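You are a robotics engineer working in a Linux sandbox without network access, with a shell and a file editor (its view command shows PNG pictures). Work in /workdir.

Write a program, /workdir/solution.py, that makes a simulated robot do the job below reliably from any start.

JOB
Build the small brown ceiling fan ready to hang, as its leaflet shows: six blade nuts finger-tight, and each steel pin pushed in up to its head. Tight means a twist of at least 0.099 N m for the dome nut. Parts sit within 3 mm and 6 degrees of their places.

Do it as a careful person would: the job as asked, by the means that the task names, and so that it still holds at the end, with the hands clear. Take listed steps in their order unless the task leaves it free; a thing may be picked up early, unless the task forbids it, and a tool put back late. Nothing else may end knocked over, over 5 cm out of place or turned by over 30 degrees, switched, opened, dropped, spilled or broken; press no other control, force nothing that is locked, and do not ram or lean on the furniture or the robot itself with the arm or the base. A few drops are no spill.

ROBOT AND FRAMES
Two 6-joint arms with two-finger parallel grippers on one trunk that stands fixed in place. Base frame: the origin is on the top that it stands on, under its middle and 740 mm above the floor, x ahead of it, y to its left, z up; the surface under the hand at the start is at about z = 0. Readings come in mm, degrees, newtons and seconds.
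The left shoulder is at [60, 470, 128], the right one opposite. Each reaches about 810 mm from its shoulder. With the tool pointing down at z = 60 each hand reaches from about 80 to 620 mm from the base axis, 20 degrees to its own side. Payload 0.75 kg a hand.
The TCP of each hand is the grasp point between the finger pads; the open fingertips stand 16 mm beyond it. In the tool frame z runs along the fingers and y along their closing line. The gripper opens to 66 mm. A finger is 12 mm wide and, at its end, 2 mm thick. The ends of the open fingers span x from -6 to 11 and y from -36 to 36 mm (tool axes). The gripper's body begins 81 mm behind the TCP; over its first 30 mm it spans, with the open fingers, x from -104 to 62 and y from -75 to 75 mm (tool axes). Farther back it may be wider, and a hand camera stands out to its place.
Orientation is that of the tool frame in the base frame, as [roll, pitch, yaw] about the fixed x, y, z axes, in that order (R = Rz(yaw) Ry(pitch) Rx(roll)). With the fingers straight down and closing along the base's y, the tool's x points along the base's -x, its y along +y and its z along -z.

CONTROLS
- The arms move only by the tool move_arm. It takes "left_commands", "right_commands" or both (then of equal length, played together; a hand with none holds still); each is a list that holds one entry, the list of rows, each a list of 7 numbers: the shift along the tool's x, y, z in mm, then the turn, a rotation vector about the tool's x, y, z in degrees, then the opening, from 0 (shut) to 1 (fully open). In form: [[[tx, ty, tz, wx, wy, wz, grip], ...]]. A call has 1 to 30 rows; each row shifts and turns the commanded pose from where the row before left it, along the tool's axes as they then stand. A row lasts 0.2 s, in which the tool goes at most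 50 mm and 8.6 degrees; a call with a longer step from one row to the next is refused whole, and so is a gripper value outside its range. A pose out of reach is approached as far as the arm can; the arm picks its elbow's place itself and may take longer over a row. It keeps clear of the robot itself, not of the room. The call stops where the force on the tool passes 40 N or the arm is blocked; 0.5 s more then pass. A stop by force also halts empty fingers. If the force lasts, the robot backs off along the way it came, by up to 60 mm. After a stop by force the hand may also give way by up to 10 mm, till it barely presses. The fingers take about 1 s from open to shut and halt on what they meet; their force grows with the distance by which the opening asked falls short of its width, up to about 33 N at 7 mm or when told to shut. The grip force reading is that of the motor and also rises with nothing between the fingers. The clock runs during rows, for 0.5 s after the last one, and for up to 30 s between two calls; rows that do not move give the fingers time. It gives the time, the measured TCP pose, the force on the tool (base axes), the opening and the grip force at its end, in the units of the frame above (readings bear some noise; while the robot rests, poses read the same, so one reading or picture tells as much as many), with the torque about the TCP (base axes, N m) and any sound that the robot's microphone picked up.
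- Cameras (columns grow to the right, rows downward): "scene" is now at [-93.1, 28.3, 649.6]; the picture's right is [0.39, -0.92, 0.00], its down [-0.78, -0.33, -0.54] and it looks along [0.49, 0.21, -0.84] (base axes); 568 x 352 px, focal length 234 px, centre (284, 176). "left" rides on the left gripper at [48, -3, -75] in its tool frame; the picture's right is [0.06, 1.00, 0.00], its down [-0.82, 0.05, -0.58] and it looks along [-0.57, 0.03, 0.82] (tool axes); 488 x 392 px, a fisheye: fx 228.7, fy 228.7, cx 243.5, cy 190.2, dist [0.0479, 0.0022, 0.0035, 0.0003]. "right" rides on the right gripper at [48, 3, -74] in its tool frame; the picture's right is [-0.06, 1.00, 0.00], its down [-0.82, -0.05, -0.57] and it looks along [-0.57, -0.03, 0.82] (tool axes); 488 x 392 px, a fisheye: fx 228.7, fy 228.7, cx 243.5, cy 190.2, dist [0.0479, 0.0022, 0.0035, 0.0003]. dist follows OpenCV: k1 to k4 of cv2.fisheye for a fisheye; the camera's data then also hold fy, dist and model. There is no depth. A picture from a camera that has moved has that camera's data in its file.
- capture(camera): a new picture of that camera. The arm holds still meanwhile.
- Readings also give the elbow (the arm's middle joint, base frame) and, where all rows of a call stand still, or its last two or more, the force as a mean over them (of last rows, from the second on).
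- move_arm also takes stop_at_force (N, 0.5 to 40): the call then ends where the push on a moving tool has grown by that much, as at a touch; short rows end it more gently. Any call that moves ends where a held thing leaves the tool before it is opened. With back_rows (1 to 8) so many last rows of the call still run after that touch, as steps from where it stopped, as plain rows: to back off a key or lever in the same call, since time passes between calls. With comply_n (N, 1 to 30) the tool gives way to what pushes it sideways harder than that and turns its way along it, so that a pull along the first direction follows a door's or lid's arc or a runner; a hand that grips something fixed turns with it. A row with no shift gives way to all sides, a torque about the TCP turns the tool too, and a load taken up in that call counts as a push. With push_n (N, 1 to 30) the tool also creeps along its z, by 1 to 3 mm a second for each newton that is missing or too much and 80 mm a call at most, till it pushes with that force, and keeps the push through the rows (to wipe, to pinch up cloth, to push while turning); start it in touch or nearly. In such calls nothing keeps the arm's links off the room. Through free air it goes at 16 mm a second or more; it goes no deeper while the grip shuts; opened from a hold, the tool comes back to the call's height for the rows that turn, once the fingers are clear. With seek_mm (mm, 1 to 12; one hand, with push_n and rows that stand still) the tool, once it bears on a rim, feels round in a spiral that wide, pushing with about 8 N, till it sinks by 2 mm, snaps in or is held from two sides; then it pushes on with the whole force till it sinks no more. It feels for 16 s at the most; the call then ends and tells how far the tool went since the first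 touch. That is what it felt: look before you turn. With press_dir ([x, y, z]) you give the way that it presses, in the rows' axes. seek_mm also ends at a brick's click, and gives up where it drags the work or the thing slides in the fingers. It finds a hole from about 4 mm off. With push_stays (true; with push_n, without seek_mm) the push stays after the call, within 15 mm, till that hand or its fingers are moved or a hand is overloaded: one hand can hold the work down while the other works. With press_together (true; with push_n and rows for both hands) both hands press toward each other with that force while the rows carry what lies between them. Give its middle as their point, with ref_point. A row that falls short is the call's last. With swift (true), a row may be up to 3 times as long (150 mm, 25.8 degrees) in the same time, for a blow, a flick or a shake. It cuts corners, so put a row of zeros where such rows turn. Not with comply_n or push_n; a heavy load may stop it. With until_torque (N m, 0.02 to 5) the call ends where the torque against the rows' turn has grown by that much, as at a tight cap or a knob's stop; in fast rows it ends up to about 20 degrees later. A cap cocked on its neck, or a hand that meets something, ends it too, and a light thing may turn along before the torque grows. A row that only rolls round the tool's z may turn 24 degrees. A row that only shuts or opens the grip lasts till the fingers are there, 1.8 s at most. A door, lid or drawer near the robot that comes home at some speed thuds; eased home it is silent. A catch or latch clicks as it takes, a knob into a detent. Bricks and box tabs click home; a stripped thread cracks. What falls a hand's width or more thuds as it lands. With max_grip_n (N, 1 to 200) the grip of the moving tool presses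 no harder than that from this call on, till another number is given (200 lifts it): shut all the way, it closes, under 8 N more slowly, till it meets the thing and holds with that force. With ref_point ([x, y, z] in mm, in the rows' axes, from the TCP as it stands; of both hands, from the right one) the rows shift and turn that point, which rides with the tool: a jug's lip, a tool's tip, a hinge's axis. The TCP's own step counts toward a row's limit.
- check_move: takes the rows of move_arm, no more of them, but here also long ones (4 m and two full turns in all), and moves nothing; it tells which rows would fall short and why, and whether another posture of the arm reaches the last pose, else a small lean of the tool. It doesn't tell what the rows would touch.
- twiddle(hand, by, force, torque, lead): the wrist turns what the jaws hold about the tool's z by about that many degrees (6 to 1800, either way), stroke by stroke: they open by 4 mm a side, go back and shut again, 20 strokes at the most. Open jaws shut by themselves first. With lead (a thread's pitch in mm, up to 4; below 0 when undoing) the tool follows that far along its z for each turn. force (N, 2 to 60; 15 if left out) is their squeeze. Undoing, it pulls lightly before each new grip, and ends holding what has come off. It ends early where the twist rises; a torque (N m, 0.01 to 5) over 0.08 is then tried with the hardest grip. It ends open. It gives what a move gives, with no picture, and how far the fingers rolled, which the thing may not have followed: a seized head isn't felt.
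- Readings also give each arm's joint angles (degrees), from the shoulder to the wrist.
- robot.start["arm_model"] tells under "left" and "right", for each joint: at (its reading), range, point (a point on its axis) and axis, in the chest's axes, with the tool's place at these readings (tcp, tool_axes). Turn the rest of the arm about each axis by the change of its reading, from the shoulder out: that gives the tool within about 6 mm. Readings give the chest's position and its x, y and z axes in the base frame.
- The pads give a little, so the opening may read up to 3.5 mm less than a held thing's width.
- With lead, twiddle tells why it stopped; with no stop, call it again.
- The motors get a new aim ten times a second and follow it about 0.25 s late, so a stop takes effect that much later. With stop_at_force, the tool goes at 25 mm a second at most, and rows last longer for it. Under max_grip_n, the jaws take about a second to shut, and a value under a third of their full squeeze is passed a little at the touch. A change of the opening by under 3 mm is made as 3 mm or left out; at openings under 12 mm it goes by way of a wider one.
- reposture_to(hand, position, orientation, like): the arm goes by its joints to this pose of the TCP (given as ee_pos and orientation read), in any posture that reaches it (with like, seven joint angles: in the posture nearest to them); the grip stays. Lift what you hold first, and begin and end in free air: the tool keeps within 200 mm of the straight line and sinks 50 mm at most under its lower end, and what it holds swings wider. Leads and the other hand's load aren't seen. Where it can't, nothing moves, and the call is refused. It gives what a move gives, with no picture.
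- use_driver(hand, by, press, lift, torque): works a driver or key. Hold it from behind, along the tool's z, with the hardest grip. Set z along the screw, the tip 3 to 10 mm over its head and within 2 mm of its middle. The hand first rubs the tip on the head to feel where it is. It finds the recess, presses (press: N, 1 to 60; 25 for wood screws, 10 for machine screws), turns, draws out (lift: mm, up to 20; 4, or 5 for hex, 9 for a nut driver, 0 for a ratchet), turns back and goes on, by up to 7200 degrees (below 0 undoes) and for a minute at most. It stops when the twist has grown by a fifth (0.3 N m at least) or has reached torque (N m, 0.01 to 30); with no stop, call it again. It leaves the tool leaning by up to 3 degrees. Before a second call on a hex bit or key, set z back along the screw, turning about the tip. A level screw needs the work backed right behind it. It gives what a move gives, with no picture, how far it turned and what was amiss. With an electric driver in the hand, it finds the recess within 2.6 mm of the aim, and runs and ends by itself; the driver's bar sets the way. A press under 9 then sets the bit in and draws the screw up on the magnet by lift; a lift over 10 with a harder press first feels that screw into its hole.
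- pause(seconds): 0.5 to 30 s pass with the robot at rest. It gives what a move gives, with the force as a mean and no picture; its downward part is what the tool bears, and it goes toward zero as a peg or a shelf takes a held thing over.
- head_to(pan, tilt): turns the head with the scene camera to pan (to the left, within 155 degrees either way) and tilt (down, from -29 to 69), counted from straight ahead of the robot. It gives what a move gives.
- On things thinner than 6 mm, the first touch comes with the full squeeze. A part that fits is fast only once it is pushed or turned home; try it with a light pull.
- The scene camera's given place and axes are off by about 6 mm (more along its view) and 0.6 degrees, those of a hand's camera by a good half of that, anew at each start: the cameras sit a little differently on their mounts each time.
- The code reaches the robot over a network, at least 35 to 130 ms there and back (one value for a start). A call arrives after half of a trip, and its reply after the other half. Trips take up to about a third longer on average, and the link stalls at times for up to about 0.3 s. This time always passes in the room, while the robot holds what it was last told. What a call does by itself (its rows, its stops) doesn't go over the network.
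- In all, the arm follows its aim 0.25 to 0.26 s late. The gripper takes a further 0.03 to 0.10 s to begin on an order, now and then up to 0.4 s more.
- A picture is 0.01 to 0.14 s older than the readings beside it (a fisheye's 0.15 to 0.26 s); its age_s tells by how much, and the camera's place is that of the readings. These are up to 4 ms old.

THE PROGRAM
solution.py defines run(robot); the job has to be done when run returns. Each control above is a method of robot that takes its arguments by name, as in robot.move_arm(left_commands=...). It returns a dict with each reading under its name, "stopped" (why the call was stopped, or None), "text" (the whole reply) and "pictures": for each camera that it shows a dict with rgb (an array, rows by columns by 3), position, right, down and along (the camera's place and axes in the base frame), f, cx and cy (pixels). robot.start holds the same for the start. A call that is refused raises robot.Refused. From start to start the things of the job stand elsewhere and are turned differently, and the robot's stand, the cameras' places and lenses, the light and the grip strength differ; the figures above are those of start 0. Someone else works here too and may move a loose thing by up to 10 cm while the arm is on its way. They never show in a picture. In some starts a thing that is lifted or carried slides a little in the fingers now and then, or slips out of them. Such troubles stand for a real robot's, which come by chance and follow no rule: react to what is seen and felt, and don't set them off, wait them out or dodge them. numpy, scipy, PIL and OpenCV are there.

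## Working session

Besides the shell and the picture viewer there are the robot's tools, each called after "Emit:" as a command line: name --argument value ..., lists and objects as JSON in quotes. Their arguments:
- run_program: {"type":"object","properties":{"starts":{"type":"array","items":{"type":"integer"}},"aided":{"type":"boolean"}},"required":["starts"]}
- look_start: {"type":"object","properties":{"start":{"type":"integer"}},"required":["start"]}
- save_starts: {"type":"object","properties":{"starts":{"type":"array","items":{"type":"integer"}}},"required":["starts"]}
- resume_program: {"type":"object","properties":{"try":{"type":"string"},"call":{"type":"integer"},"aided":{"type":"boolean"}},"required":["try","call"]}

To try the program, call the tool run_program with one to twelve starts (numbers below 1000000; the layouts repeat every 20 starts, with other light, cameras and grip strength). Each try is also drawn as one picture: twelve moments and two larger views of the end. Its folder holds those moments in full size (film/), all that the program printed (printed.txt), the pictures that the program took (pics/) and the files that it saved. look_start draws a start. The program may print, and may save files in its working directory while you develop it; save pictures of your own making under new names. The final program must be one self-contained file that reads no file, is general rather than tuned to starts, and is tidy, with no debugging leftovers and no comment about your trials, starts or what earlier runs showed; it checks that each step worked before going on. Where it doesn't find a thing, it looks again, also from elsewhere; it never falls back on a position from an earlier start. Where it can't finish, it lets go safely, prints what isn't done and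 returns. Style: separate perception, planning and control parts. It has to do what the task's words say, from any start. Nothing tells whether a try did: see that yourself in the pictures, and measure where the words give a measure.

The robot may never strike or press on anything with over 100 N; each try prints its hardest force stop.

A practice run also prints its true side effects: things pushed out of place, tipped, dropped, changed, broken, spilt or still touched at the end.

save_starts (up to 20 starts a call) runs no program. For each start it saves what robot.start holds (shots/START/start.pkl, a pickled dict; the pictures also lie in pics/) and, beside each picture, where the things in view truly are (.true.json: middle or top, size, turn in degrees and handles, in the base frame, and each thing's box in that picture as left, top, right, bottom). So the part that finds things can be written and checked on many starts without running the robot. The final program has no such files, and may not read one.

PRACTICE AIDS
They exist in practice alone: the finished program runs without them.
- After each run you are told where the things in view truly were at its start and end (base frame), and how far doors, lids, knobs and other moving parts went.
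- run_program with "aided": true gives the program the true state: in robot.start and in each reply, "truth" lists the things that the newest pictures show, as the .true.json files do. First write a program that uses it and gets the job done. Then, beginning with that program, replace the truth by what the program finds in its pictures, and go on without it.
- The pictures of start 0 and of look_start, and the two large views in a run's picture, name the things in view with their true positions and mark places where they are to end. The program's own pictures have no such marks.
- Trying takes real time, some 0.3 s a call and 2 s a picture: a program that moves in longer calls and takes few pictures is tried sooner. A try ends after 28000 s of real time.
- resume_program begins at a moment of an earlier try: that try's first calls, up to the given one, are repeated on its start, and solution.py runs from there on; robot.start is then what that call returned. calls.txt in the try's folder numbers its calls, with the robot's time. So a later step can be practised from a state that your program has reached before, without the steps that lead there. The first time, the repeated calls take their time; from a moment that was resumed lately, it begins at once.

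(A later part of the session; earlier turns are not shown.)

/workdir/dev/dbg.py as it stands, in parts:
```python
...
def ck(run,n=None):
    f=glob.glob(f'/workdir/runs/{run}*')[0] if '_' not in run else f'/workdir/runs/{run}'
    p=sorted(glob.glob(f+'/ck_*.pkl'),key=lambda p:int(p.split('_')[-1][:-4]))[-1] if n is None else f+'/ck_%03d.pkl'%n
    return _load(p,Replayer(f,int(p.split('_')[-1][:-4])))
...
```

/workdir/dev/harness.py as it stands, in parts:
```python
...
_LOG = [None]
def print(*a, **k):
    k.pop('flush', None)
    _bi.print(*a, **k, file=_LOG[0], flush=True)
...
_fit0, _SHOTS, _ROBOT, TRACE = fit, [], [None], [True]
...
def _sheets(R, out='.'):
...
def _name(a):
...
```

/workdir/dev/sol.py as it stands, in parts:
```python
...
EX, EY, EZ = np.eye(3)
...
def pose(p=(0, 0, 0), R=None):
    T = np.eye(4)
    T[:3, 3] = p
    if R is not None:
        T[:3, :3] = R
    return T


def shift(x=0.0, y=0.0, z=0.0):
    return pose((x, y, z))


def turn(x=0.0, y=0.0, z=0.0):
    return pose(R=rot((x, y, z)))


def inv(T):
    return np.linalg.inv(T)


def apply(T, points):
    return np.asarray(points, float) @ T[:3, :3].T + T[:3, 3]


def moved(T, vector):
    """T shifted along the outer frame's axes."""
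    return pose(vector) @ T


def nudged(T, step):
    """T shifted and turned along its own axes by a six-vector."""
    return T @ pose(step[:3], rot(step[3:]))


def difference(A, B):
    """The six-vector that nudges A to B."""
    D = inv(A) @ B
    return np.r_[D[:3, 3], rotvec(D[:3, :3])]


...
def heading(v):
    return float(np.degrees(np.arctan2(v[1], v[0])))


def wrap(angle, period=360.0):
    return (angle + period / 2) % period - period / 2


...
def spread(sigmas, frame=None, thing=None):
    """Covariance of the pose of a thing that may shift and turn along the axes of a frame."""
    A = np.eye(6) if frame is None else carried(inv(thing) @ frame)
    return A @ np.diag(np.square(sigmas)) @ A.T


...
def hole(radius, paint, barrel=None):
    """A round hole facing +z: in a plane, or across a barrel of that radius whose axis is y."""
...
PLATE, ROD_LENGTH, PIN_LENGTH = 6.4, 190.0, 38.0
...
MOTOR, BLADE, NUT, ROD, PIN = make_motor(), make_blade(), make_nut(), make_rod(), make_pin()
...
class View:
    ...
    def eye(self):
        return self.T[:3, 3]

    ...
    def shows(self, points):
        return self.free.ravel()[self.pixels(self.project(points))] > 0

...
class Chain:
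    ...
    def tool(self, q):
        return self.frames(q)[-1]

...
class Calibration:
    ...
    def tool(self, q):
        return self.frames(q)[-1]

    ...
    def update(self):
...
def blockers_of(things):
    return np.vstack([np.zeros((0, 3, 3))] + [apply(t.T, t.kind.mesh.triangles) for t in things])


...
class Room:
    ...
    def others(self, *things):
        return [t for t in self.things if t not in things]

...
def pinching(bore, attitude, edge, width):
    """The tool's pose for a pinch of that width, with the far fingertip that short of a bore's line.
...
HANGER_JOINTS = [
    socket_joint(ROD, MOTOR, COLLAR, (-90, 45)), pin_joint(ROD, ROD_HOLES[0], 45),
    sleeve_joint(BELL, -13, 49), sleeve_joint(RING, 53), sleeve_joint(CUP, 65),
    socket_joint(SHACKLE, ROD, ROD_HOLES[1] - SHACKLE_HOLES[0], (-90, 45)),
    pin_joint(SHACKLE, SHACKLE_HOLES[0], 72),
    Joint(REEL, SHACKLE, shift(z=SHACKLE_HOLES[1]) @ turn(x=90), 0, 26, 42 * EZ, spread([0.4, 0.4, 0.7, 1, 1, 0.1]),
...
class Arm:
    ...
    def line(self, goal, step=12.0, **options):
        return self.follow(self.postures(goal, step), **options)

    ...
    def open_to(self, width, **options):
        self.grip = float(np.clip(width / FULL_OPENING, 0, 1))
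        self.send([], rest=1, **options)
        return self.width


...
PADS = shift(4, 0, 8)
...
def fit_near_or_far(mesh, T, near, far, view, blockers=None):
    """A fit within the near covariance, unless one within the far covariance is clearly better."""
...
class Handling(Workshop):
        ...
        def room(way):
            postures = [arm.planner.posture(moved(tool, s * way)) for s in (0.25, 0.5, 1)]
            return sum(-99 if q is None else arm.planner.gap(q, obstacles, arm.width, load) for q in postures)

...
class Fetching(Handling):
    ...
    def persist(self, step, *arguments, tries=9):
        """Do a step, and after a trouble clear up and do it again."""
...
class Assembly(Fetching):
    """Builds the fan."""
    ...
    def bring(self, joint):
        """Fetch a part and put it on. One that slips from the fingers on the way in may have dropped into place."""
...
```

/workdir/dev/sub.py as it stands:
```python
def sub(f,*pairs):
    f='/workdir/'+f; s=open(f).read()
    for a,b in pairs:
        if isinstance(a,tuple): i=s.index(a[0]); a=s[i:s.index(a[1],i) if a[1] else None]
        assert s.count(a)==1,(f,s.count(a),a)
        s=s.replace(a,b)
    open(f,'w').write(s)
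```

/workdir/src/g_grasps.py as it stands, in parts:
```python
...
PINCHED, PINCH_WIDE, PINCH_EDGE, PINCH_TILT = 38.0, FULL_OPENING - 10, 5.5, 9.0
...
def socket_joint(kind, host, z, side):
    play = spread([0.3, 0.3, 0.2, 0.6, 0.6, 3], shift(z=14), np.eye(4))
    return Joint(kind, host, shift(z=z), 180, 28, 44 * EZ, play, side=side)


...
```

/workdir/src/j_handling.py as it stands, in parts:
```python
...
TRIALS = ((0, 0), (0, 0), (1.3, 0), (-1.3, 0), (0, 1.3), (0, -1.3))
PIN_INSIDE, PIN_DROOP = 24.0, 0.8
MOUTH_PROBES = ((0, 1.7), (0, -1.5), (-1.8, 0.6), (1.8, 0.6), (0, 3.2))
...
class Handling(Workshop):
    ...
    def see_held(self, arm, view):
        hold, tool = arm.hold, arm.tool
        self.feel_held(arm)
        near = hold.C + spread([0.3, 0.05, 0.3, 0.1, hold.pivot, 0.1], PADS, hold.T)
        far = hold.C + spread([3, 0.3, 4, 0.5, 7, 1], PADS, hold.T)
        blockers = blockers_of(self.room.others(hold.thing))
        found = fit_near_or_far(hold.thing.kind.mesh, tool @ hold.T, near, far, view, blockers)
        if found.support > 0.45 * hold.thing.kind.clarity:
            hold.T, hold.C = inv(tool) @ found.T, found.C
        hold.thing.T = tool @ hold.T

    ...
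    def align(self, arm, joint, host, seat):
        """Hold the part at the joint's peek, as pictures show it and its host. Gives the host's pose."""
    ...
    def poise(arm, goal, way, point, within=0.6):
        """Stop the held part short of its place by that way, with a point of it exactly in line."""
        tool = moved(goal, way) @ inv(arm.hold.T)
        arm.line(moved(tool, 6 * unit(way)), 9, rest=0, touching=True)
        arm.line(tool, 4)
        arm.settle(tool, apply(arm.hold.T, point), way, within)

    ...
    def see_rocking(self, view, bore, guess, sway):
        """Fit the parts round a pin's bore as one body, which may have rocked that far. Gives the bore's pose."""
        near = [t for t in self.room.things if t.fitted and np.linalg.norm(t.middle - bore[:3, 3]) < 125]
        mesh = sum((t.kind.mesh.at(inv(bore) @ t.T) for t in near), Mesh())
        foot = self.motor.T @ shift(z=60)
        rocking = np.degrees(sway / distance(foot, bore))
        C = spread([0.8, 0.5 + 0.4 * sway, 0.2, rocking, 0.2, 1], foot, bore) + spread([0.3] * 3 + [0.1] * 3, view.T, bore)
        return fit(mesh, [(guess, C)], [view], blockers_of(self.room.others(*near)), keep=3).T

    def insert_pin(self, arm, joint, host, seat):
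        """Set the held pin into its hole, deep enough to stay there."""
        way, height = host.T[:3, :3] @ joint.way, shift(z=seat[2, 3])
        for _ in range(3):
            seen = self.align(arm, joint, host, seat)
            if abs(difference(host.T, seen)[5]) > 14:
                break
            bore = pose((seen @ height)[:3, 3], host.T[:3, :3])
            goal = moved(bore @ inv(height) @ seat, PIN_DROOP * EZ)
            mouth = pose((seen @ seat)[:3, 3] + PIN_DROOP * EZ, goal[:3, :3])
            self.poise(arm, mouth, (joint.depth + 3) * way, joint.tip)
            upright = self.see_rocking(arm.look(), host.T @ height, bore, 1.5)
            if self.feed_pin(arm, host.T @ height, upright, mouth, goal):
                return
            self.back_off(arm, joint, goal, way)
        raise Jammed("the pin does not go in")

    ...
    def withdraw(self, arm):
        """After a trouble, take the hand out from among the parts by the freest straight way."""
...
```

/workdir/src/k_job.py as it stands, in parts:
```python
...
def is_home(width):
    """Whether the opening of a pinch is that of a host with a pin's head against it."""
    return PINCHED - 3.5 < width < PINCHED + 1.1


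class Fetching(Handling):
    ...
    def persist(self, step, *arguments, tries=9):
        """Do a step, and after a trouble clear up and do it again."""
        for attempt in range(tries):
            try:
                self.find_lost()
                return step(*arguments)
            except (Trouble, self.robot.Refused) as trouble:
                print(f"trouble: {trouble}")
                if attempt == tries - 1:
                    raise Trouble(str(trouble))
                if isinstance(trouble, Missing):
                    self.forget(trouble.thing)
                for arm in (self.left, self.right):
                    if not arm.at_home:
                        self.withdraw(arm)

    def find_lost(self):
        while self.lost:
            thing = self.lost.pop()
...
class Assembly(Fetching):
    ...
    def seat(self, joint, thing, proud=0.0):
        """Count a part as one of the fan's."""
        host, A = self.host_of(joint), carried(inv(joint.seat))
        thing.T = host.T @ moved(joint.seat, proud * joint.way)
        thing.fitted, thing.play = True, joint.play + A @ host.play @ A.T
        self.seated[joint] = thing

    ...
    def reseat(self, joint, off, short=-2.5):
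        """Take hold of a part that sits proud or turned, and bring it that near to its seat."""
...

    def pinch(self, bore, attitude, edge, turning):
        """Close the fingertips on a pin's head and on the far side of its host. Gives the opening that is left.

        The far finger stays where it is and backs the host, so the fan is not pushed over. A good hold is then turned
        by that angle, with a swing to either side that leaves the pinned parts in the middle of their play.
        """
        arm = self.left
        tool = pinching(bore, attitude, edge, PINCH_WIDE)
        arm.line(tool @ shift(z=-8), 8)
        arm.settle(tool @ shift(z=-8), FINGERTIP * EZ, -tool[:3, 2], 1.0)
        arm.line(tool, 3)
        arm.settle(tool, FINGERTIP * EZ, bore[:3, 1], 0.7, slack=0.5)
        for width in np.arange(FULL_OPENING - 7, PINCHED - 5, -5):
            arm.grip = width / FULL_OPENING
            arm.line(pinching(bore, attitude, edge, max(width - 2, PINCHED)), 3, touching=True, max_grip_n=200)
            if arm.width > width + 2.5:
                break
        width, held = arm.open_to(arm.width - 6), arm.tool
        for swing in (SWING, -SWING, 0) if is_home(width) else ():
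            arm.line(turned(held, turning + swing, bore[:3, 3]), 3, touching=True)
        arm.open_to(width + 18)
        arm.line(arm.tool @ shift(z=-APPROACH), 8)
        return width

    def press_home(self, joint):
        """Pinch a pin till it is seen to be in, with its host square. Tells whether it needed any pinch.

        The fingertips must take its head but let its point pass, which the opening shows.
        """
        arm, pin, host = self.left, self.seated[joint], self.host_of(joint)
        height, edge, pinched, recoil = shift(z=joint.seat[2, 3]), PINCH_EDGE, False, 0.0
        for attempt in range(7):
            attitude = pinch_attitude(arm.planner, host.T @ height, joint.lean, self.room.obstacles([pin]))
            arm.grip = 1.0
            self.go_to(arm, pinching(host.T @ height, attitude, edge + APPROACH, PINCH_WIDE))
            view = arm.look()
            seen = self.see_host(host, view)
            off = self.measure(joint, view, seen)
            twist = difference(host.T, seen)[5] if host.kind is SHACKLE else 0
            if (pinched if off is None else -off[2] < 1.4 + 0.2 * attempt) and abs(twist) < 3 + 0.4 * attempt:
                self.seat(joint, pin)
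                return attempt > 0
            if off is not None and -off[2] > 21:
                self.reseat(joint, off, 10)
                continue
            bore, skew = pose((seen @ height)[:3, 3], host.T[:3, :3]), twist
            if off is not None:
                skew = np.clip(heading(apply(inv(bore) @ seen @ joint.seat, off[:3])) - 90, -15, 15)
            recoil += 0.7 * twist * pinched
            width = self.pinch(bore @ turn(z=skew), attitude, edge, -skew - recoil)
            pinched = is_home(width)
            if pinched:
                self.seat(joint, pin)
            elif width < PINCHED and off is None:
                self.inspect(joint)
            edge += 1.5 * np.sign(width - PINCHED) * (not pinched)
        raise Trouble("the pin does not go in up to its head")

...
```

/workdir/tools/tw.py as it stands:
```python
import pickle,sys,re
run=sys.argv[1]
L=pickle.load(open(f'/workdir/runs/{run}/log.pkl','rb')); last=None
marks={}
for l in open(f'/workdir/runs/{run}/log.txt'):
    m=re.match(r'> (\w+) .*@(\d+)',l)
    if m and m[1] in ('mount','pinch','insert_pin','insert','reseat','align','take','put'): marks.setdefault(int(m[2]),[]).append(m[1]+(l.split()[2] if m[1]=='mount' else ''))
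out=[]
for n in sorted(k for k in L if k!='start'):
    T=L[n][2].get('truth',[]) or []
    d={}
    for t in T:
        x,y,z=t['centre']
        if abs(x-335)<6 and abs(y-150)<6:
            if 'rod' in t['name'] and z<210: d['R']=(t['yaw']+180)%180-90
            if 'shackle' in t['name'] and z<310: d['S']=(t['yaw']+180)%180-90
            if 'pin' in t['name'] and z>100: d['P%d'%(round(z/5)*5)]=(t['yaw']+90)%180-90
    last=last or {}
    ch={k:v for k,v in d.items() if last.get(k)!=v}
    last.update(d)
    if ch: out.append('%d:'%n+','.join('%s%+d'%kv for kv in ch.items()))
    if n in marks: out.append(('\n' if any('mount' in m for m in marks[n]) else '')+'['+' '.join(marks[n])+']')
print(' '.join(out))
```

```bash
cd /workdir; cat > dev/t_feed.py <<'EOF'
exec(open('/workdir/dev/dbg.py').read())
import io
_LOG[0]=io.StringIO(); TRACE[0]=False
feed0=Assembly.feed_pin; rock0=_rock0
CUR={}
def feed(self,arm,bore,upright,mouth,goal):
    CUR.update(arm=arm,bore=bore,upright=upright,goal=goal,on=True)
    _bi.print('  goal-nom',difference(bore@shift(0,14,0),pose(goal[:3,3],bore[:3,:3]))[:3],'upright-nom',difference(bore,upright)[:3])
    try: return feed0(self,arm,bore,upright,mouth,goal)
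    finally: CUR['on']=False
def rock(self,view,bore,guess,sway):
    r=rock0(self,view,bore,guess,sway)
    if CUR.get('on'):
        arm,way=CUR['arm'],bore[:3,1]; pin=arm.tool@arm.hold.T
        left=(pin-CUR['goal'])[:3,3]@way; sw=max((CUR['upright']-r)[:3,3]@way,0)
        a=PIN_LENGTH-left-sw; b=PIN_LENGTH-((pin-r)[:3,3]@way-14)
        f=fit_near_or_far(PIN.mesh,pin,arm.hold.C+spread([0.3,0.05,0.3,0.1,1,0.1],PADS,arm.hold.T),arm.hold.C+spread([3,.3,4,.5,7,1],PADS,arm.hold.T),view,blockers_of(self.room.others(arm.hold.thing)))
        c=PIN_LENGTH-((f.T-r)[:3,3]@way-14)
        T=self.robot.truth; z=bore[2,3]
        P=[t for t in T if 'pin' in t['name'] and abs(t['centre'][2]-z)<12]
        H=[t for t in T if ('reel' if z>300 else 'shackle' if z>200 else 'rod') in t['name']]
        tr=np.nan
        if P:
            hy=H[0]['centre'][1]-150 if H else 0
            tr=38-(P[0]['centre'][1]-150-hy*(z/H[0]['centre'][2] if H else 1))
        _bi.print('    #%d true %.1f  now %+.1f  direct %+.1f  refit %+.1f   pin z %s  est dz %.1f'%(self.robot.n,tr,a-tr,b-tr,c-tr,P and P[0]['centre'][2]-{1:125,2:285,3:320}[int(z/100)],(pin-r)[2,3]))
    return r
Assembly.feed_pin=feed; Assembly.see_rocking=rock
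for run in sys.argv[1:]:
    for l in open(f'/workdir/runs/{run}/log.txt'):
        if l.startswith(('== done rod','== done shackle','== done reel')):
            n=int(l.split('call')[1].split()[0]); job=ck(run,n); _ROBOT[0]=job.robot
            j=HANGER_JOINTS[{'rod':1,'sha':6,'ree':8}[l[8:11]]]
            _bi.print(run,_name(j))
            try: job.persist(job.bring,j)
            except EOFError as e: _bi.print(e)
EOF
export OPENBLAS_NUM_THREADS=1; (python dev/t_feed.py 032_start46 032_start48 032_start49 > /tmp/f1.txt 2>&1 &  python dev/t_feed.py 032_start50 032_start51 > /tmp/f2.txt 2>&1; wait); cat /tmp/f1.txt /tmp/f2.txt
```

```text
032_start46 pin#10
  goal-nom [-0.24 -0.26  0.83] upright-nom [ 0.3  -0.25  0.26]
    #110 true 7.0  now -1.7  direct -1.7  refit -2.2   pin z -1.0  est dz 0.2
    #114 true 17.0  now -1.7  direct -1.5  refit -2.0   pin z -1.0  est dz 0.1
    #118 true 25.0  now -2.4  direct -2.2  refit -2.5   pin z -1.0  est dz 0.2
032_start46 pin#15
  goal-nom [-0.04  0.61  0.87] upright-nom [ 0.32 -1.67 -0.08]
    #295 true 8.0  now -1.8  direct -3.8  refit -4.1   pin z 1.0  est dz 0.8
    #299 true 18.0  now -4.0  direct -6.3  refit -6.5   pin z 1.0  est dz 1.9
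    #303 true 24.1  now -2.2  direct -4.4  refit -4.6   pin z 1.0  est dz 1.3
032_start46 pin#17
  goal-nom [-0.22  2.77  2.  ] upright-nom [ 0.1  -2.91 -0.97]
    #497 true 3.0  now +1.1  direct -4.6  refit -4.8   pin z 3.0  est dz 3.5
    #501 true 13.0  now +2.1  direct -2.5  refit -2.4   pin z 2.0  est dz 3.1
    #505 true 20.0  now +2.1  direct -1.7  refit -1.7   pin z 2.0  est dz 3.0
032_start48 pin#10
  goal-nom [-0.77 -0.06  0.57] upright-nom [ 0.59 -0.43  0.13]
    #92 true 9.0  now -2.5  direct -2.6  refit -2.5   pin z 0.0  est dz 1.1
    #96 true 19.0  now -3.2  direct -3.4  refit -3.4   pin z 0.0  est dz -0.1
    #100 true 26.0  now -2.7  direct -2.8  refit -2.8   pin z 0.0  est dz 1.0
032_start48 pin#15
  goal-nom [ 0.64 -0.04 -0.48] upright-nom [ 0.39 -3.37 -0.77]
    #300 true 2.2  now +1.6  direct -1.7  refit -1.9   pin z 1.0  est dz -0.1
    #304 true 12.2  now +1.4  direct -1.9  refit -2.1   pin z 1.0  est dz -0.0
    #308 true 22.1  now +1.4  direct -0.8  refit -1.0   pin z 1.0  est dz 0.0
032_start48 pin#17
  goal-nom [ 0.34 -0.94 -0.02] upright-nom [ 1.02 -2.18 -1.34]
    #422 true -1.0  now -1.0  direct -2.2  refit -2.8   pin z -1.0  est dz -0.1
    #426 true 4.0  now -1.4  direct -2.7  refit -3.2   pin z 1.0  est dz 1.4
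    #429 true 5.0  now -1.7  direct -2.9  refit -9.6   pin z 0.0  est dz -1.3
    #433 true 11.0  now -2.5  direct -3.1  refit -3.8   pin z 1.0  est dz -0.4
    #437 true 19.0  now -1.9  direct -1.5  refit -1.7   pin z 0.0  est dz -0.7
    #441 true 22.0  now +0.3  direct -1.0  refit -2.0   pin z 1.0  est dz -0.6
032_start49 pin#10
  goal-nom [-0.58  0.37  0.76] upright-nom [-0.19  0.14 -0.16]
    #125 true 7.0  now -0.8  direct -0.9  refit -1.2   pin z -1.0  est dz 0.0
    #129 true 17.0  now -1.8  direct -2.0  refit -2.4   pin z 0.0  est dz 0.1
    #133 true 24.0  now -1.2  direct -1.3  refit -1.7   pin z 0.0  est dz 0.8
032_start49 pin#15
  goal-nom [0.76 1.64 1.11] upright-nom [ 0.74 -1.24  0.01]
    #311 true 6.2  now -0.9  direct -3.8  refit -3.6   pin z 2.0  est dz 2.5
    #315 true 19.1  now -1.0  direct -3.9  refit -3.8   pin z 2.0  est dz 2.5
    #319 true 26.0  now -2.0  direct -4.2  refit -4.1   pin z 2.0  est dz 2.3
032_start49 pin#17
  goal-nom [0.68 3.82 2.  ] upright-nom [-0.14  2.98 -0.06]
    #461 true 2.0  now -1.2  direct -2.0  refit -2.1   pin z 3.0  est dz 3.1
    #465 true 1.0  now -1.9  direct -2.7  refit -3.2   pin z 3.0  est dz 3.3
    #469 true 4.0  now -2.0  direct -2.8  refit -3.4   pin z 1.0  est dz 1.7
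    #473 true 2.0  now -2.0  direct -2.8  refit -3.0   pin z 3.0  est dz 3.1
    #477 true 1.0  now -1.4  direct -2.2  refit -2.9   pin z 3.0  est dz 3.3
    #481 true -0.0  now -2.0  direct -2.8  refit -4.4   pin z 6.0  est dz 6.4
  goal-nom [1.89 1.55 0.83] upright-nom [ 0.24 -1.5  -0.88]
    #495 true 7.0  now -0.0  direct -3.1  refit -3.7   pin z 2.0  est dz 2.9
    #499 true 18.0  now -1.2  direct -2.8  refit -3.3   pin z 1.0  est dz 2.1
    #503 true 25.0  now -0.5  direct -2.3  refit -2.6   pin z 2.0  est dz 2.3
032_start50 pin#10
  goal-nom [-0.17  0.19  0.27] upright-nom [ 0.03  0.05 -0.33]
    #90 true 7.0  now -1.4  direct -1.5  refit -1.6   pin z -1.0  est dz -0.0
    #94 true 16.0  now -1.5  direct -1.6  refit -2.1   pin z 0.0  est dz 0.3
    #98 true 25.0  now -1.2  direct -1.3  refit -1.6   pin z -1.0  est dz -0.2
032_start50 pin#15
  goal-nom [-0.33  2.63  1.4 ] upright-nom [-0.18 -1.73 -0.11]
    #270 true 2.2  now +0.3  direct -4.1  refit -4.0   pin z 0.0  est dz 0.6
    #274 true 8.0  now +0.8  direct -3.1  refit -3.2   pin z 1.0  est dz 1.0
    #278 true 14.2  now +1.9  direct -2.4  refit -2.5   pin z 2.0  est dz 2.3
    #283 true 19.3  now +1.8  direct -2.5  refit -2.4   pin z 2.0  est dz 2.4
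032_start50 pin#17
  goal-nom [-0.9  -0.05  0.19] upright-nom [ 0.53 -2.14 -0.93]
    #362 true 3.0  now -0.7  direct -2.8  refit -3.8   pin z 1.0  est dz 0.2
    #366 true 9.0  now -0.7  direct -2.8  refit -4.1   pin z 2.0  est dz 1.8
    #370 true 20.0  now -1.4  direct -1.0  refit -1.4   pin z 2.0  est dz 2.5
    #374 true 22.0  now +0.9  direct -1.2  refit -1.3   pin z 2.0  est dz 3.0
032_start51 pin#10
  goal-nom [-1.05 -0.13  0.99] upright-nom [-0.03  0.24 -0.02]
    #103 true 8.0  now -3.2  direct -2.8  refit -2.8   pin z -1.0  est dz -0.5
    #107 true 16.0  now -2.7  direct -2.4  refit -2.5   pin z 0.0  est dz 0.3
    #111 true 24.0  now -2.6  direct -2.2  refit -2.5   pin z -1.0  est dz -0.0
032_start51 pin#15
  goal-nom [0.16 1.18 1.01] upright-nom [ 0.35 -2.08 -0.43]
    #323 true 8.0  now -1.1  direct -4.3  refit -4.4   pin z 2.0  est dz 1.5
    #327 true 18.0  now -0.7  direct -3.4  refit -3.6   pin z 1.0  est dz 0.3
    #331 true 26.0  now -0.8  direct -3.4  refit -3.4   pin z 1.0  est dz 0.6
032_start51 pin#17
  goal-nom [-0.18  7.5   3.21] upright-nom [-1.64  2.18  2.82]
    #403 true 1.0  now +5.1  direct +1.3  refit +0.3   pin z 4.0  est dz 0.6
    #407 true 3.0  now +4.9  direct -0.4  refit -1.5   pin z 3.0  est dz 0.9
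    #412 true 13.0  now +1.9  direct -3.4  refit -3.4   pin z 2.0  est dz 0.0
    #417 true 17.0  now +4.9  direct -0.4  refit -5.0   pin z 3.0  est dz 2.4
```

```bash
cd /workdir; sed -n 1,110p src/a_geometry.py; cat dev/sub.py
```

```text
import contextlib
import itertools
from functools import lru_cache

import cv2
import numpy as np
from scipy.spatial import ConvexHull
from scipy.spatial.distance import cdist
from scipy.spatial.transform import Rotation

# ======================================================================================
# Geometry: poses are 4 x 4 matrices, lengths are in mm and angles in degrees
# ======================================================================================

EX, EY, EZ = np.eye(3)


def unit(v):
    v = np.asarray(v, float)
    return v / np.maximum(np.linalg.norm(v, axis=-1, keepdims=True), 1e-12)


def rot(vector):
    return Rotation.from_rotvec(np.array(vector, float), degrees=True).as_matrix()


def rotvec(R):
    return Rotation.from_matrix(R).as_rotvec(degrees=True)


def pose(p=(0, 0, 0), R=None):
    T = np.eye(4)
    T[:3, 3] = p
    if R is not None:
        T[:3, :3] = R
    return T


def shift(x=0.0, y=0.0, z=0.0):
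    return pose((x, y, z))


def turn(x=0.0, y=0.0, z=0.0):
    return pose(R=rot((x, y, z)))


def inv(T):
    return np.linalg.inv(T)


def apply(T, points):
    return np.asarray(points, float) @ T[:3, :3].T + T[:3, 3]


def moved(T, vector):
    """T shifted along the outer frame's axes."""
    return pose(vector) @ T


def nudged(T, step):
    """T shifted and turned along its own axes by a six-vector."""
    return T @ pose(step[:3], rot(step[3:]))


def difference(A, B):
    """The six-vector that nudges A to B."""
    D = inv(A) @ B
    return np.r_[D[:3, 3], rotvec(D[:3, :3])]


def distance(A, B):
    return float(np.linalg.norm(A[:3, 3] - B[:3, 3]))


def angle_between(a, b):
    return float(np.degrees(np.arccos(np.clip(unit(a) @ unit(b), -1, 1))))


def heading(v):
    return float(np.degrees(np.arctan2(v[1], v[0])))


def wrap(angle, period=360.0):
    return (angle + period / 2) % period - period / 2


def swing(a, b):
    """The smallest rotation that takes direction a to direction b."""
    return rot(unit(np.cross(a, b)) * angle_between(a, b))


def blend(A, B, s):
    R = A[:3, :3] @ rot(s * rotvec(A[:3, :3].T @ B[:3, :3]))
    return pose((1 - s) * A[:3, 3] + s * B[:3, 3], R)


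def carried(T):
    """The matrix that rewrites a six-vector from the axes of T into the outer ones."""
    R = T[:3, :3]
    return np.block([[R, np.radians(np.cross(T[:3, 3], R.T).T)], [0 * R, R]])


def spread(sigmas, frame=None, thing=None):
    """Covariance of the pose of a thing that may shift and turn along the axes of a frame."""
    A = np.eye(6) if frame is None else carried(inv(thing) @ frame)
    return A @ np.diag(np.square(sigmas)) @ A.T


def tilt_of(T):
    return angle_between(T[:3, 2], EZ)
def sub(f,*pairs):
    f='/workdir/'+f; s=open(f).read()
    for a,b in pairs:
        if isinstance(a,tuple): i=s.index(a[0]); a=s[i:s.index(a[1],i) if a[1] else None]
        assert s.count(a)==1,(f,s.count(a),a)
        s=s.replace(a,b)
    open(f,'w').write(s)
```

```bash
cd /workdir; cp -r src /tmp/src_032; cat > /tmp/e.py <<'EOF'
exec(open('dev/sub.py').read())
sub('src/j_handling.py',
("""        far = hold.C + spread([3, 0.3, 4, 0.5, 7, 1], PADS, hold.T)
""","""        far = hold.C + spread([3, 0.3, 4, 0.5, 7, 1], PADS, hold.T) + spread(np.eye(6)[2] * 10 * (hold.thing.kind is ROD))
"""))
EOF
python /tmp/e.py; cat > dev/t_rod.py <<'EOF'
exec(open('/workdir/dev/dbg.py').read())
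import io
_LOG[0]=sys.stdout
for run in sys.argv[1:]:
    n=[int(l.split('call')[1].split()[0]) for l in open(f'/workdir/runs/{run}/log.txt') if l.startswith('== surv')][0]
    job=ck(run,n); _ROBOT[0]=job.robot
    t=time.process_time()
    try: job.bring(HANGER_JOINTS[0])
    except EOFError as e: _bi.print(e)
    print(time.process_time()-t)
    _sheets(job.robot,'/tmp')
EOF
export OPENBLAS_NUM_THREADS=1; python dev/t_rod.py 032_start47 032_start46 032_start48 | grep -E "see_held|hold|^[0-9]"
```

```text
   #56 see_held s0.64 n293 c0.65  moved(tool axes) [ 0.01 -0.19  0.76  0.14 -1.12  1.04]
   #56 see_held+far s0.83 n266 c0.82  moved(tool axes) [ 5.65 -0.03 18.37 -0.49 -0.46 -3.06]
     hold [ 5.35 -0.01 17.95 -0.49 -0.39 -3.06]
   #59 see_held s0.51 n266 c0.03  moved(tool axes) [-0.29 -0.05  0.74  0.29  1.61 -0.21]
   #59 see_held+far s0.65 n268 c0.02  moved(tool axes) [ 0.34  0.27 -0.12 -0.49  5.16 -1.4 ]
   #61 see_held s0.49 n279 c0.08  moved(tool axes) [-0.6  -0.08 -0.21  0.15  2.83  0.12]
   #61 see_held+far s0.63 n296 c-0.00  moved(tool axes) [ 0.14  0.17  0.29 -0.51  7.26 -1.93]
1.8171866220000001
   #75 see_held s0.76 n358 c0.68  moved(tool axes) [ 1.32  0.04 -1.36 -0.55 -0.69 -0.79]
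   #75 see_held+far s0.77 n355 c0.72  moved(tool axes) [ 1.66  0.05 -1.99 -0.54 -0.87 -0.76]
     hold [ 1.59 -0.07 -1.08 -0.56 -0.76 -0.79]
   #79 see_held s0.72 n357 c0.16  moved(tool axes) [ 0.37  0.08 -0.48 -0.05 -0.12 -0.22]
   #79 see_held+far s0.72 n355 c0.15  moved(tool axes) [ 0.87  0.16 -1.46 -0.09 -0.38 -0.39]
   #84 see_held s0.73 n356 c0.11  moved(tool axes) [ 0.22  0.03 -0.45  0.02 -0.13 -0.09]
   #84 see_held+far s0.72 n353 c0.10  moved(tool axes) [ 0.64  0.06 -1.27 -0.02 -0.34 -0.23]
   #86 see_held s0.72 n356 c0.05  moved(tool axes) [ 0.01  0.06  0.14 -0.05  0.02 -0.16]
   #86 see_held+far s0.72 n357 c0.05  moved(tool axes) [-0.05  0.13  0.27 -0.11  0.06 -0.36]
   #88 see_held s0.71 n358 c0.05  moved(tool axes) [-0.02 -0.02  0.1   0.08  0.14 -0.02]
   #88 see_held+far s0.71 n357 c0.05  moved(tool axes) [-0.07 -0.02  0.22  0.07  0.17 -0.06]
2.075172232
   #57 see_held s0.86 n302 c0.88  moved(tool axes) [ 1.33  0.09 -0.8  -0.62 -0.42 -1.55]
     hold [ 0.69 -0.08 -1.63 -0.61 -0.55 -1.55]
   #60 see_held s0.92 n302 c0.31  moved(tool axes) [ 0.04 -0.01 -0.02 -0.02  0.06 -0.02]
   #66 see_held s0.87 n300 c0.16  moved(tool axes) [ 0.12 -0.02 -0.37  0.09  0.02 -0.04]
   #68 see_held s0.85 n302 c0.09  moved(tool axes) [ 0.09  0.   -0.13  0.01 -0.05 -0.01]
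   #70 see_held s0.87 n303 c0.08  moved(tool axes) [-0.03  0.    0.11  0.01  0.04 -0.  ]
1.2753147790000003
```

```bash
cd /workdir; for n in 48 49 50 51; do python tools/tw.py 032_start$n | sed -E 's/,?P[0-9]+[+-][0-9]+//g; s/ [0-9]+: / /g; s/ [0-9]+: / /g; s/ [0-9]+: / /g;s/:,/:/g' | grep pinch | cut -c1-420; grep "^> pinch" runs/032_start$n/log.txt | awk '{printf "%s(%s) ", $6,$7}'; echo; done; python - <<'EOF'
exec(open('/workdir/dev/dbg.py').read())
for a in ((180,-72),(180,-45),(180,-10),(0,45)):
    T=pinching(np.eye(4),a,5.5,38); _bi.print(a, wrap(heading(T[:3,1])-90,180))
EOF
```

```text
[mountpin#10 take] [insert_pin align] [pinch] 113:R-1 114:R-2 116:R-3 117:R-2 119:R+1 120:R-8 121:R-4 
[mountpin#15 take] [insert_pin align] 301:R-4 310:R-3 [pinch] 321:R-4 322:S-2 325:R-3,S-7 326:S-6 327:R-1,S-2 328:R-7,S-12 329:R-4,S-7 [pinch] 344:S-8 345:R+8,S+10 346:R+6,S+0 347:S+5 [pinch] 361:S+4 362:R+1,S-6 363:S-1 364:S+0 
[mountpin#17 take] [insert_pin align] 431:S+3 432:S+4 434:S+5 435:S+6 [pinch] 452:S+3 453:S+1 456:S+0 458:R+2,S+2 459:R-5,S-6 460:R-1,S-2 
-1.12(@107) -0.78(@314) 12.69(@333) -5.55(@351) -1.83(@446) 
[mountpin#10 take] [insert_pin align] [pinch] 147:R+0 150:R-1 151:R-2 153:R+3 154:R-7 155:R-2 
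[mountpin#15 take] [insert_pin align] [pinch] 337:R-1,S-1 338:R+1,S+2 339:R-2,S-8 340:S-3 
[mountpin#17 take] [insert_pin align] 472:S-1 [align] [pinch] 512:S-3 514:S-4 518:R+6,S+4 519:R-3,S-5 520:R+1,S-1 
0.13(@140) -2.55(@326) 3.15(@508) 
[mountpin#10 take] [insert_pin align] 89:R-4 93:R-3 95:R-2 [pinch] 111:R-3 112:R-4 113:R-5 115:R-4 116:R-5 117:R+0 118:R-9 119:R-4 
[mountpin#15 take] [insert_pin align] 271:S-2 273:S-1 281:R-4 282:S+0 [pinch] 298:S+1 302:R-3,S-1 303:R+1,S+3 304:R-1,S-8 305:S-3 306:S-2 
[mountpin#17 take] [insert_pin align] 367:S+0 372:S+1 [pinch] 383:S+0 384:S-2 385:S-3 387:S-2 389:R+4,S+4 390:R-4,S-6 391:R-2,S-1 
-0.46(@106) -0.69(@291) 1.03(@379) 
[mountpin#10 take] [insert_pin align] [pinch] 124:R+0 127:R-1 128:R+0 129:R+3 130:R-7 131:R-2 
[mountpin#15 take] [insert_pin align] [pinch] 349:R+0,S-2 351:R-1,S-3 
[mountpin#17] [pinch] 543:S+0 547:R-2,S-2 [pinch] 560:S-4 561:S-3 562:R-1 [pinch] 573:S-4 576:S-5 577:S-4 580:R+5,S+3 581:R-3,S-5 582:R+1,S-1 
-1.11(@118) -3.57(@338) 0.28(@535) 2.82(@552) 3.24(@566) 
(180, -72) -8.566207477865305
(180, -45) -6.390196075887161
(180, -10) -1.5754183835828144
(0, 45) -6.390196075887147
```

```bash
cd /workdir; cat > /tmp/e.py <<'EOF'
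exec(open('dev/sub.py').read())
sub('src/j_handling.py',
("""        far = hold.C + spread([3, 0.3, 4, 0.5, 7, 1], PADS, hold.T) + spread(np.eye(6)[2] * 10 * (hold.thing.kind is ROD))
""","""        far = hold.C + spread([3, 0.3, 4, 0.5, 7, 1], PADS, hold.T)
        far[2, 2] += 10 ** 2 * (hold.thing.kind is ROD)
"""),
("PIN_INSIDE, PIN_DROOP = 24.0, 0.8","PIN_INSIDE, PIN_DROOP = 24.0, 0.5"),
(("""        \"\"\"Set the held pin into its hole, deep enough to stay there.\"\"\"""", "            self.poise(arm, mouth"),
'''        """Set the held pin into its hole, deep enough to stay there.

        The host shows poorly from behind the pin, so the aim keeps near to where the motor puts the hole.
        """
        way, height = host.T[:3, :3] @ joint.way, shift(z=seat[2, 3])
        for _ in range(3):
            seen = self.align(arm, joint, host, seat)
            off = difference(host.T @ height, seen @ height)
            if abs(off[5]) > 14:
                break
            bore = nudged(host.T @ height, np.clip(off, -1.2, 1.2) * (0.8, 0.5, 0.5, 0, 0, 0))
            goal, mouth = (moved(bore @ turn(z=s * off[5]) @ inv(height) @ seat, PIN_DROOP * EZ) for s in (0, 0.6))
            mouth[:3, :3] = goal[:3, :3]
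'''),
("""        C = spread([0.8, 0.5 + 0.4 * sway, 0.2, rocking, 0.2, 1], foot, bore) + spread([0.3] * 3 + [0.1] * 3, view.T, bore)
""","""        C = spread([0.8, 0.5 + 0.4 * sway, 0.2, rocking, 0.2, 1], foot, bore)
        C += spread([0.3] * 3 + [0.1] * 3, view.T, bore)
"""))
sub('src/k_job.py',
("""    def pinch(self, bore, attitude, edge, turning):""","""    def pinch(self, bore, attitude, edge, wide, turning):"""),
("""        by that angle, with a swing to either side that leaves the pinned parts in the middle of their play.
""","""        by that angle, less the twist that the tilted pads give, with a swing to either side that leaves the pinned
        parts in the middle of their play.
"""),
("tool = pinching(bore, attitude, edge, PINCH_WIDE)\n        arm.line(tool @","tool = pinching(bore, attitude, edge, wide)\n        arm.line(tool @"),
("""        width, held = arm.open_to(arm.width - 6), arm.tool
""","""        width, held = arm.open_to(arm.width - 6), arm.tool
        turning -= 0.35 * wrap(heading(tool[:3, 1]) - heading(bore[:3, 1]), 180)
"""),
("""        The fingertips must take its head but let its point pass, which the opening shows.
""","""        The fingertips must take its head but let its point pass, which the opening shows. A pin that stands far out
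        lets its head hang, so the fingers reach deeper for it.
"""),
("height, edge, pinched, recoil = shift(z=joint.seat[2, 3]), PINCH_EDGE, False, 0.0","height, edge, pinched = shift(z=joint.seat[2, 3]), PINCH_EDGE, False"),
(("            if (pinched if off is None else -off[2]", "            pinched = is_home(width)"),
"""            proud = (0 if pinched else PIN_LENGTH - PIN_INSIDE) if off is None else -off[2]
            if proud < 1.4 + 0.2 * attempt and abs(twist) < 3.4 + 0.3 * attempt:
                self.seat(joint, pin)
                return attempt > 0
            if proud > 23.5:
                self.reseat(joint, off, 10)
                continue
            bore, skew = pose((seen @ height)[:3, 3], host.T[:3, :3]), twist
            if off is not None:
                skew = np.clip(heading(apply(inv(bore) @ seen @ joint.seat, off[:3])) - 90, -15, 15)
            hanging, wide = proud > 17.5, max(PINCH_WIDE, 2 * proud + 14)
            width = self.pinch(bore @ turn(z=skew), attitude, edge - 3 * hanging, wide, -skew)
"""),
("edge += 1.5 * np.sign(width - PINCHED) * (not pinched)","edge += 1.5 * np.sign(width - PINCHED) * (not pinched and not hanging)"),
("""                for arm in (self.left, self.right):
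                    if not arm.at_home:
                        self.withdraw(arm)
""","""                for arm in (self.left, self.right):
                    if not arm.at_home:
                        self.withdraw(arm)
                    if arm.hold and attempt % 3 == 2:
                        arm.hold.mounts = False
"""),
('''        """Do a step, and after a trouble clear up and do it again."""''','''        """Do a step, and after a trouble clear up and do it again, now and then with a fresh grasp."""'''))
sub('src/g_grasps.py',("play = spread([0.3, 0.3, 0.2, 0.6, 0.6, 3], shift(z=14), np.eye(4))","play = spread([0.3, 0.3, 0.2, 0.4, 0.4, 3], shift(z=14), np.eye(4))"))
EOF
python /tmp/e.py; tools/build.sh; python tools/lint.py | grep -E "UNDEF|long|unused g"; sed -n '/def press_home/,/def mount/p' src/k_job.py; for n in 48 49; do grep -v "^detect" runs/032_start$n/log.txt | grep -B12 -A8 "has slid" | cut -c1-200; done
```

```text
unused globals: ['EX', 'blade_joint', 'nut_joint', 'run', 'swing']
long lines: [1516, 1800, 1932, 1960, 2542]
    def press_home(self, joint):
        """Pinch a pin till it is seen to be in, with its host square. Tells whether it needed any pinch.

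        The fingertips must take its head but let its point pass, which the opening shows. A pin that stands far out
        lets its head hang, so the fingers reach deeper for it.
        """
        arm, pin, host = self.left, self.seated[joint], self.host_of(joint)
        height, edge, pinched = shift(z=joint.seat[2, 3]), PINCH_EDGE, False
        for attempt in range(7):
            attitude = pinch_attitude(arm.planner, host.T @ height, joint.lean, self.room.obstacles([pin]))
            arm.grip = 1.0
            self.go_to(arm, pinching(host.T @ height, attitude, edge + APPROACH, PINCH_WIDE))
            view = arm.look()
            seen = self.see_host(host, view)
            off = self.measure(joint, view, seen)
            twist = difference(host.T, seen)[5] if host.kind is SHACKLE else 0
            proud = (0 if pinched else PIN_LENGTH - PIN_INSIDE) if off is None else -off[2]
            if proud < 1.4 + 0.2 * attempt and abs(twist) < 3.4 + 0.3 * attempt:
                self.seat(joint, pin)
                return attempt > 0
            if proud > 23.5:
                self.reseat(joint, off, 10)
                continue
            bore, skew = pose((seen @ height)[:3, 3], host.T[:3, :3]), twist
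            if off is not None:
                skew = np.clip(heading(apply(inv(bore) @ seen @ joint.seat, off[:3])) - 90, -15, 15)
            hanging, wide = proud > 17.5, max(PINCH_WIDE, 2 * proud + 14)
            width = self.pinch(bore @ turn(z=skew), attitude, edge - 3 * hanging, wide, -skew)
            pinched = is_home(width)
            if pinched:
                self.seat(joint, pin)
            elif width < PINCHED and off is None:
                self.inspect(joint)
            edge += 1.5 * np.sign(width - PINCHED) * (not pinched and not hanging)
        raise Trouble("the pin does not go in up to its head")

    def mount(self, joint):
> mount pin#15  @245
> take left pin(476,414,14) lean29/h-88  @245
   #247 see_loose s0.84 n106 c0.45  moved(tool axes) [ 0.24  0.98 -0.98  1.    0.09  1.71]
   settle 3 calls -> 0.82
   #256 see_held s0.86 n81 c0.76  moved(tool axes) [ 0.61  0.11 -2.09 -0.47  0.71 -1.62]
   @256 held tool [476.35 434.51  72.08] width 11.6 gripF 32.4 F [0.2, 0.5, -3.2] Tq [-0.01, -0.07, 0.08] bias [ 0.   -0.19  0.19 -0.07 -0.08  0.1 ]
     hold [ 1.67 -0.12 -3.86 -0.46  0.86 -1.62]
     truth steel pin [480.0, 407.0, 58.0] yaw -171.0 tilt 90
> insert_pin left pin#15 shackle(333,152,302)   @256
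> align left pin#15 shackle(333,152,302)   @256
   #258 see_held s0.79 n84 c0.71  moved(tool axes) [ 0.28 -0.05  0.6   0.38 -0.14  0.5 ]
   #258 see_held+far s0.84 n75 c0.76  moved(tool axes) [ 1.45 -0.23 -1.75  0.05  6.73  0.4 ]
trouble: the pin has slid in the fingers
> withdraw left  @258
> mount pin#15  @261
> put left lean24/h-90  @261
   #263 see_held s0.68 n81 c0.23  moved(tool axes) [-0.43  0.01  0.5   0.05 -6.03  0.02]
   #263 see_held+far s0.73 n81 c0.25  moved(tool axes) [-0.98 -0.1   1.71  0.13 -6.37  1.54]
> advance left  [0. 0. 1.] -1.00  @265
< advance 0.20
   @266  tool [328.16 342.3   20.44] width 11.6 gripF 33.0 F [-2.7, 4.0, 12.0] Tq [-0.02, 0.15, -0.13] bias [ 0.16 -0.37  0.42 -0.21 -0.15  0.45]
   settle 2 calls -> 0.41
   #406 see_held s0.66 n86 c0.45  moved(tool axes) [ 1.13 -0.35 -2.18  0.4   0.53  0.84]
   #406 see_held+far s0.67 n85 c0.39  moved(tool axes) [ 1.87 -0.47 -3.69  0.13  0.43  1.08]
   @406 held tool [342.23 398.62  63.61] width 11.5 gripF 30.1 F [0.5, -0.6, -3.3] Tq [-0.01, -0.11, 0.08] bias [ 0.   -0.27  0.1   0.02  0.06 -0.05]
     hold [ 1.56 -0.18 -3.37  0.4   0.78  0.84]
     truth steel pin [342.0, 377.0, 48.0] yaw -160.0 tilt 85
     truth steel pin [335.0, 150.0, 124.0] yaw 0.0 tilt 90
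     truth steel pin [335.0, 150.0, 285.0] yaw 180.0 tilt 90
> insert_pin left pin#17 shackle(333,147,302)   @406
> align left pin#17 shackle(333,147,302)   @406
   #409 see_held s0.42 n85 c0.12  moved(tool axes) [ 0.08  0.04 -0.01 -0.1   0.09 -0.09]
   #409 see_held+far s0.56 n68 c0.29  moved(tool axes) [ 3.78 -0.29  0.75  0.32 13.36  0.82]
trouble: the pin has slid in the fingers
> withdraw left  @409
> mount pin#17  @412
> put left lean30/h-90  @412
   #414 see_held s0.29 n72 c0.57  moved(tool axes) [-1.84  0.17  1.43 -0.16 -2.02 -0.46]
   #414 see_held+far s0.76 n80 c0.52  moved(tool axes) [ -4.09   0.77   0.6   -0.61 -10.55  -1.52]
> advance left  [0. 0. 1.] -1.00  @416
< advance -0.35
   @417  tool [289.39 337.58  19.88] width 11.5 gripF 30.0 F [-3.1, 3.7, 13.7] Tq [-0.03, 0.13, -0.1] bias [-0.02 -0.36 -0.01  0.47  0.17 -0.69]
```

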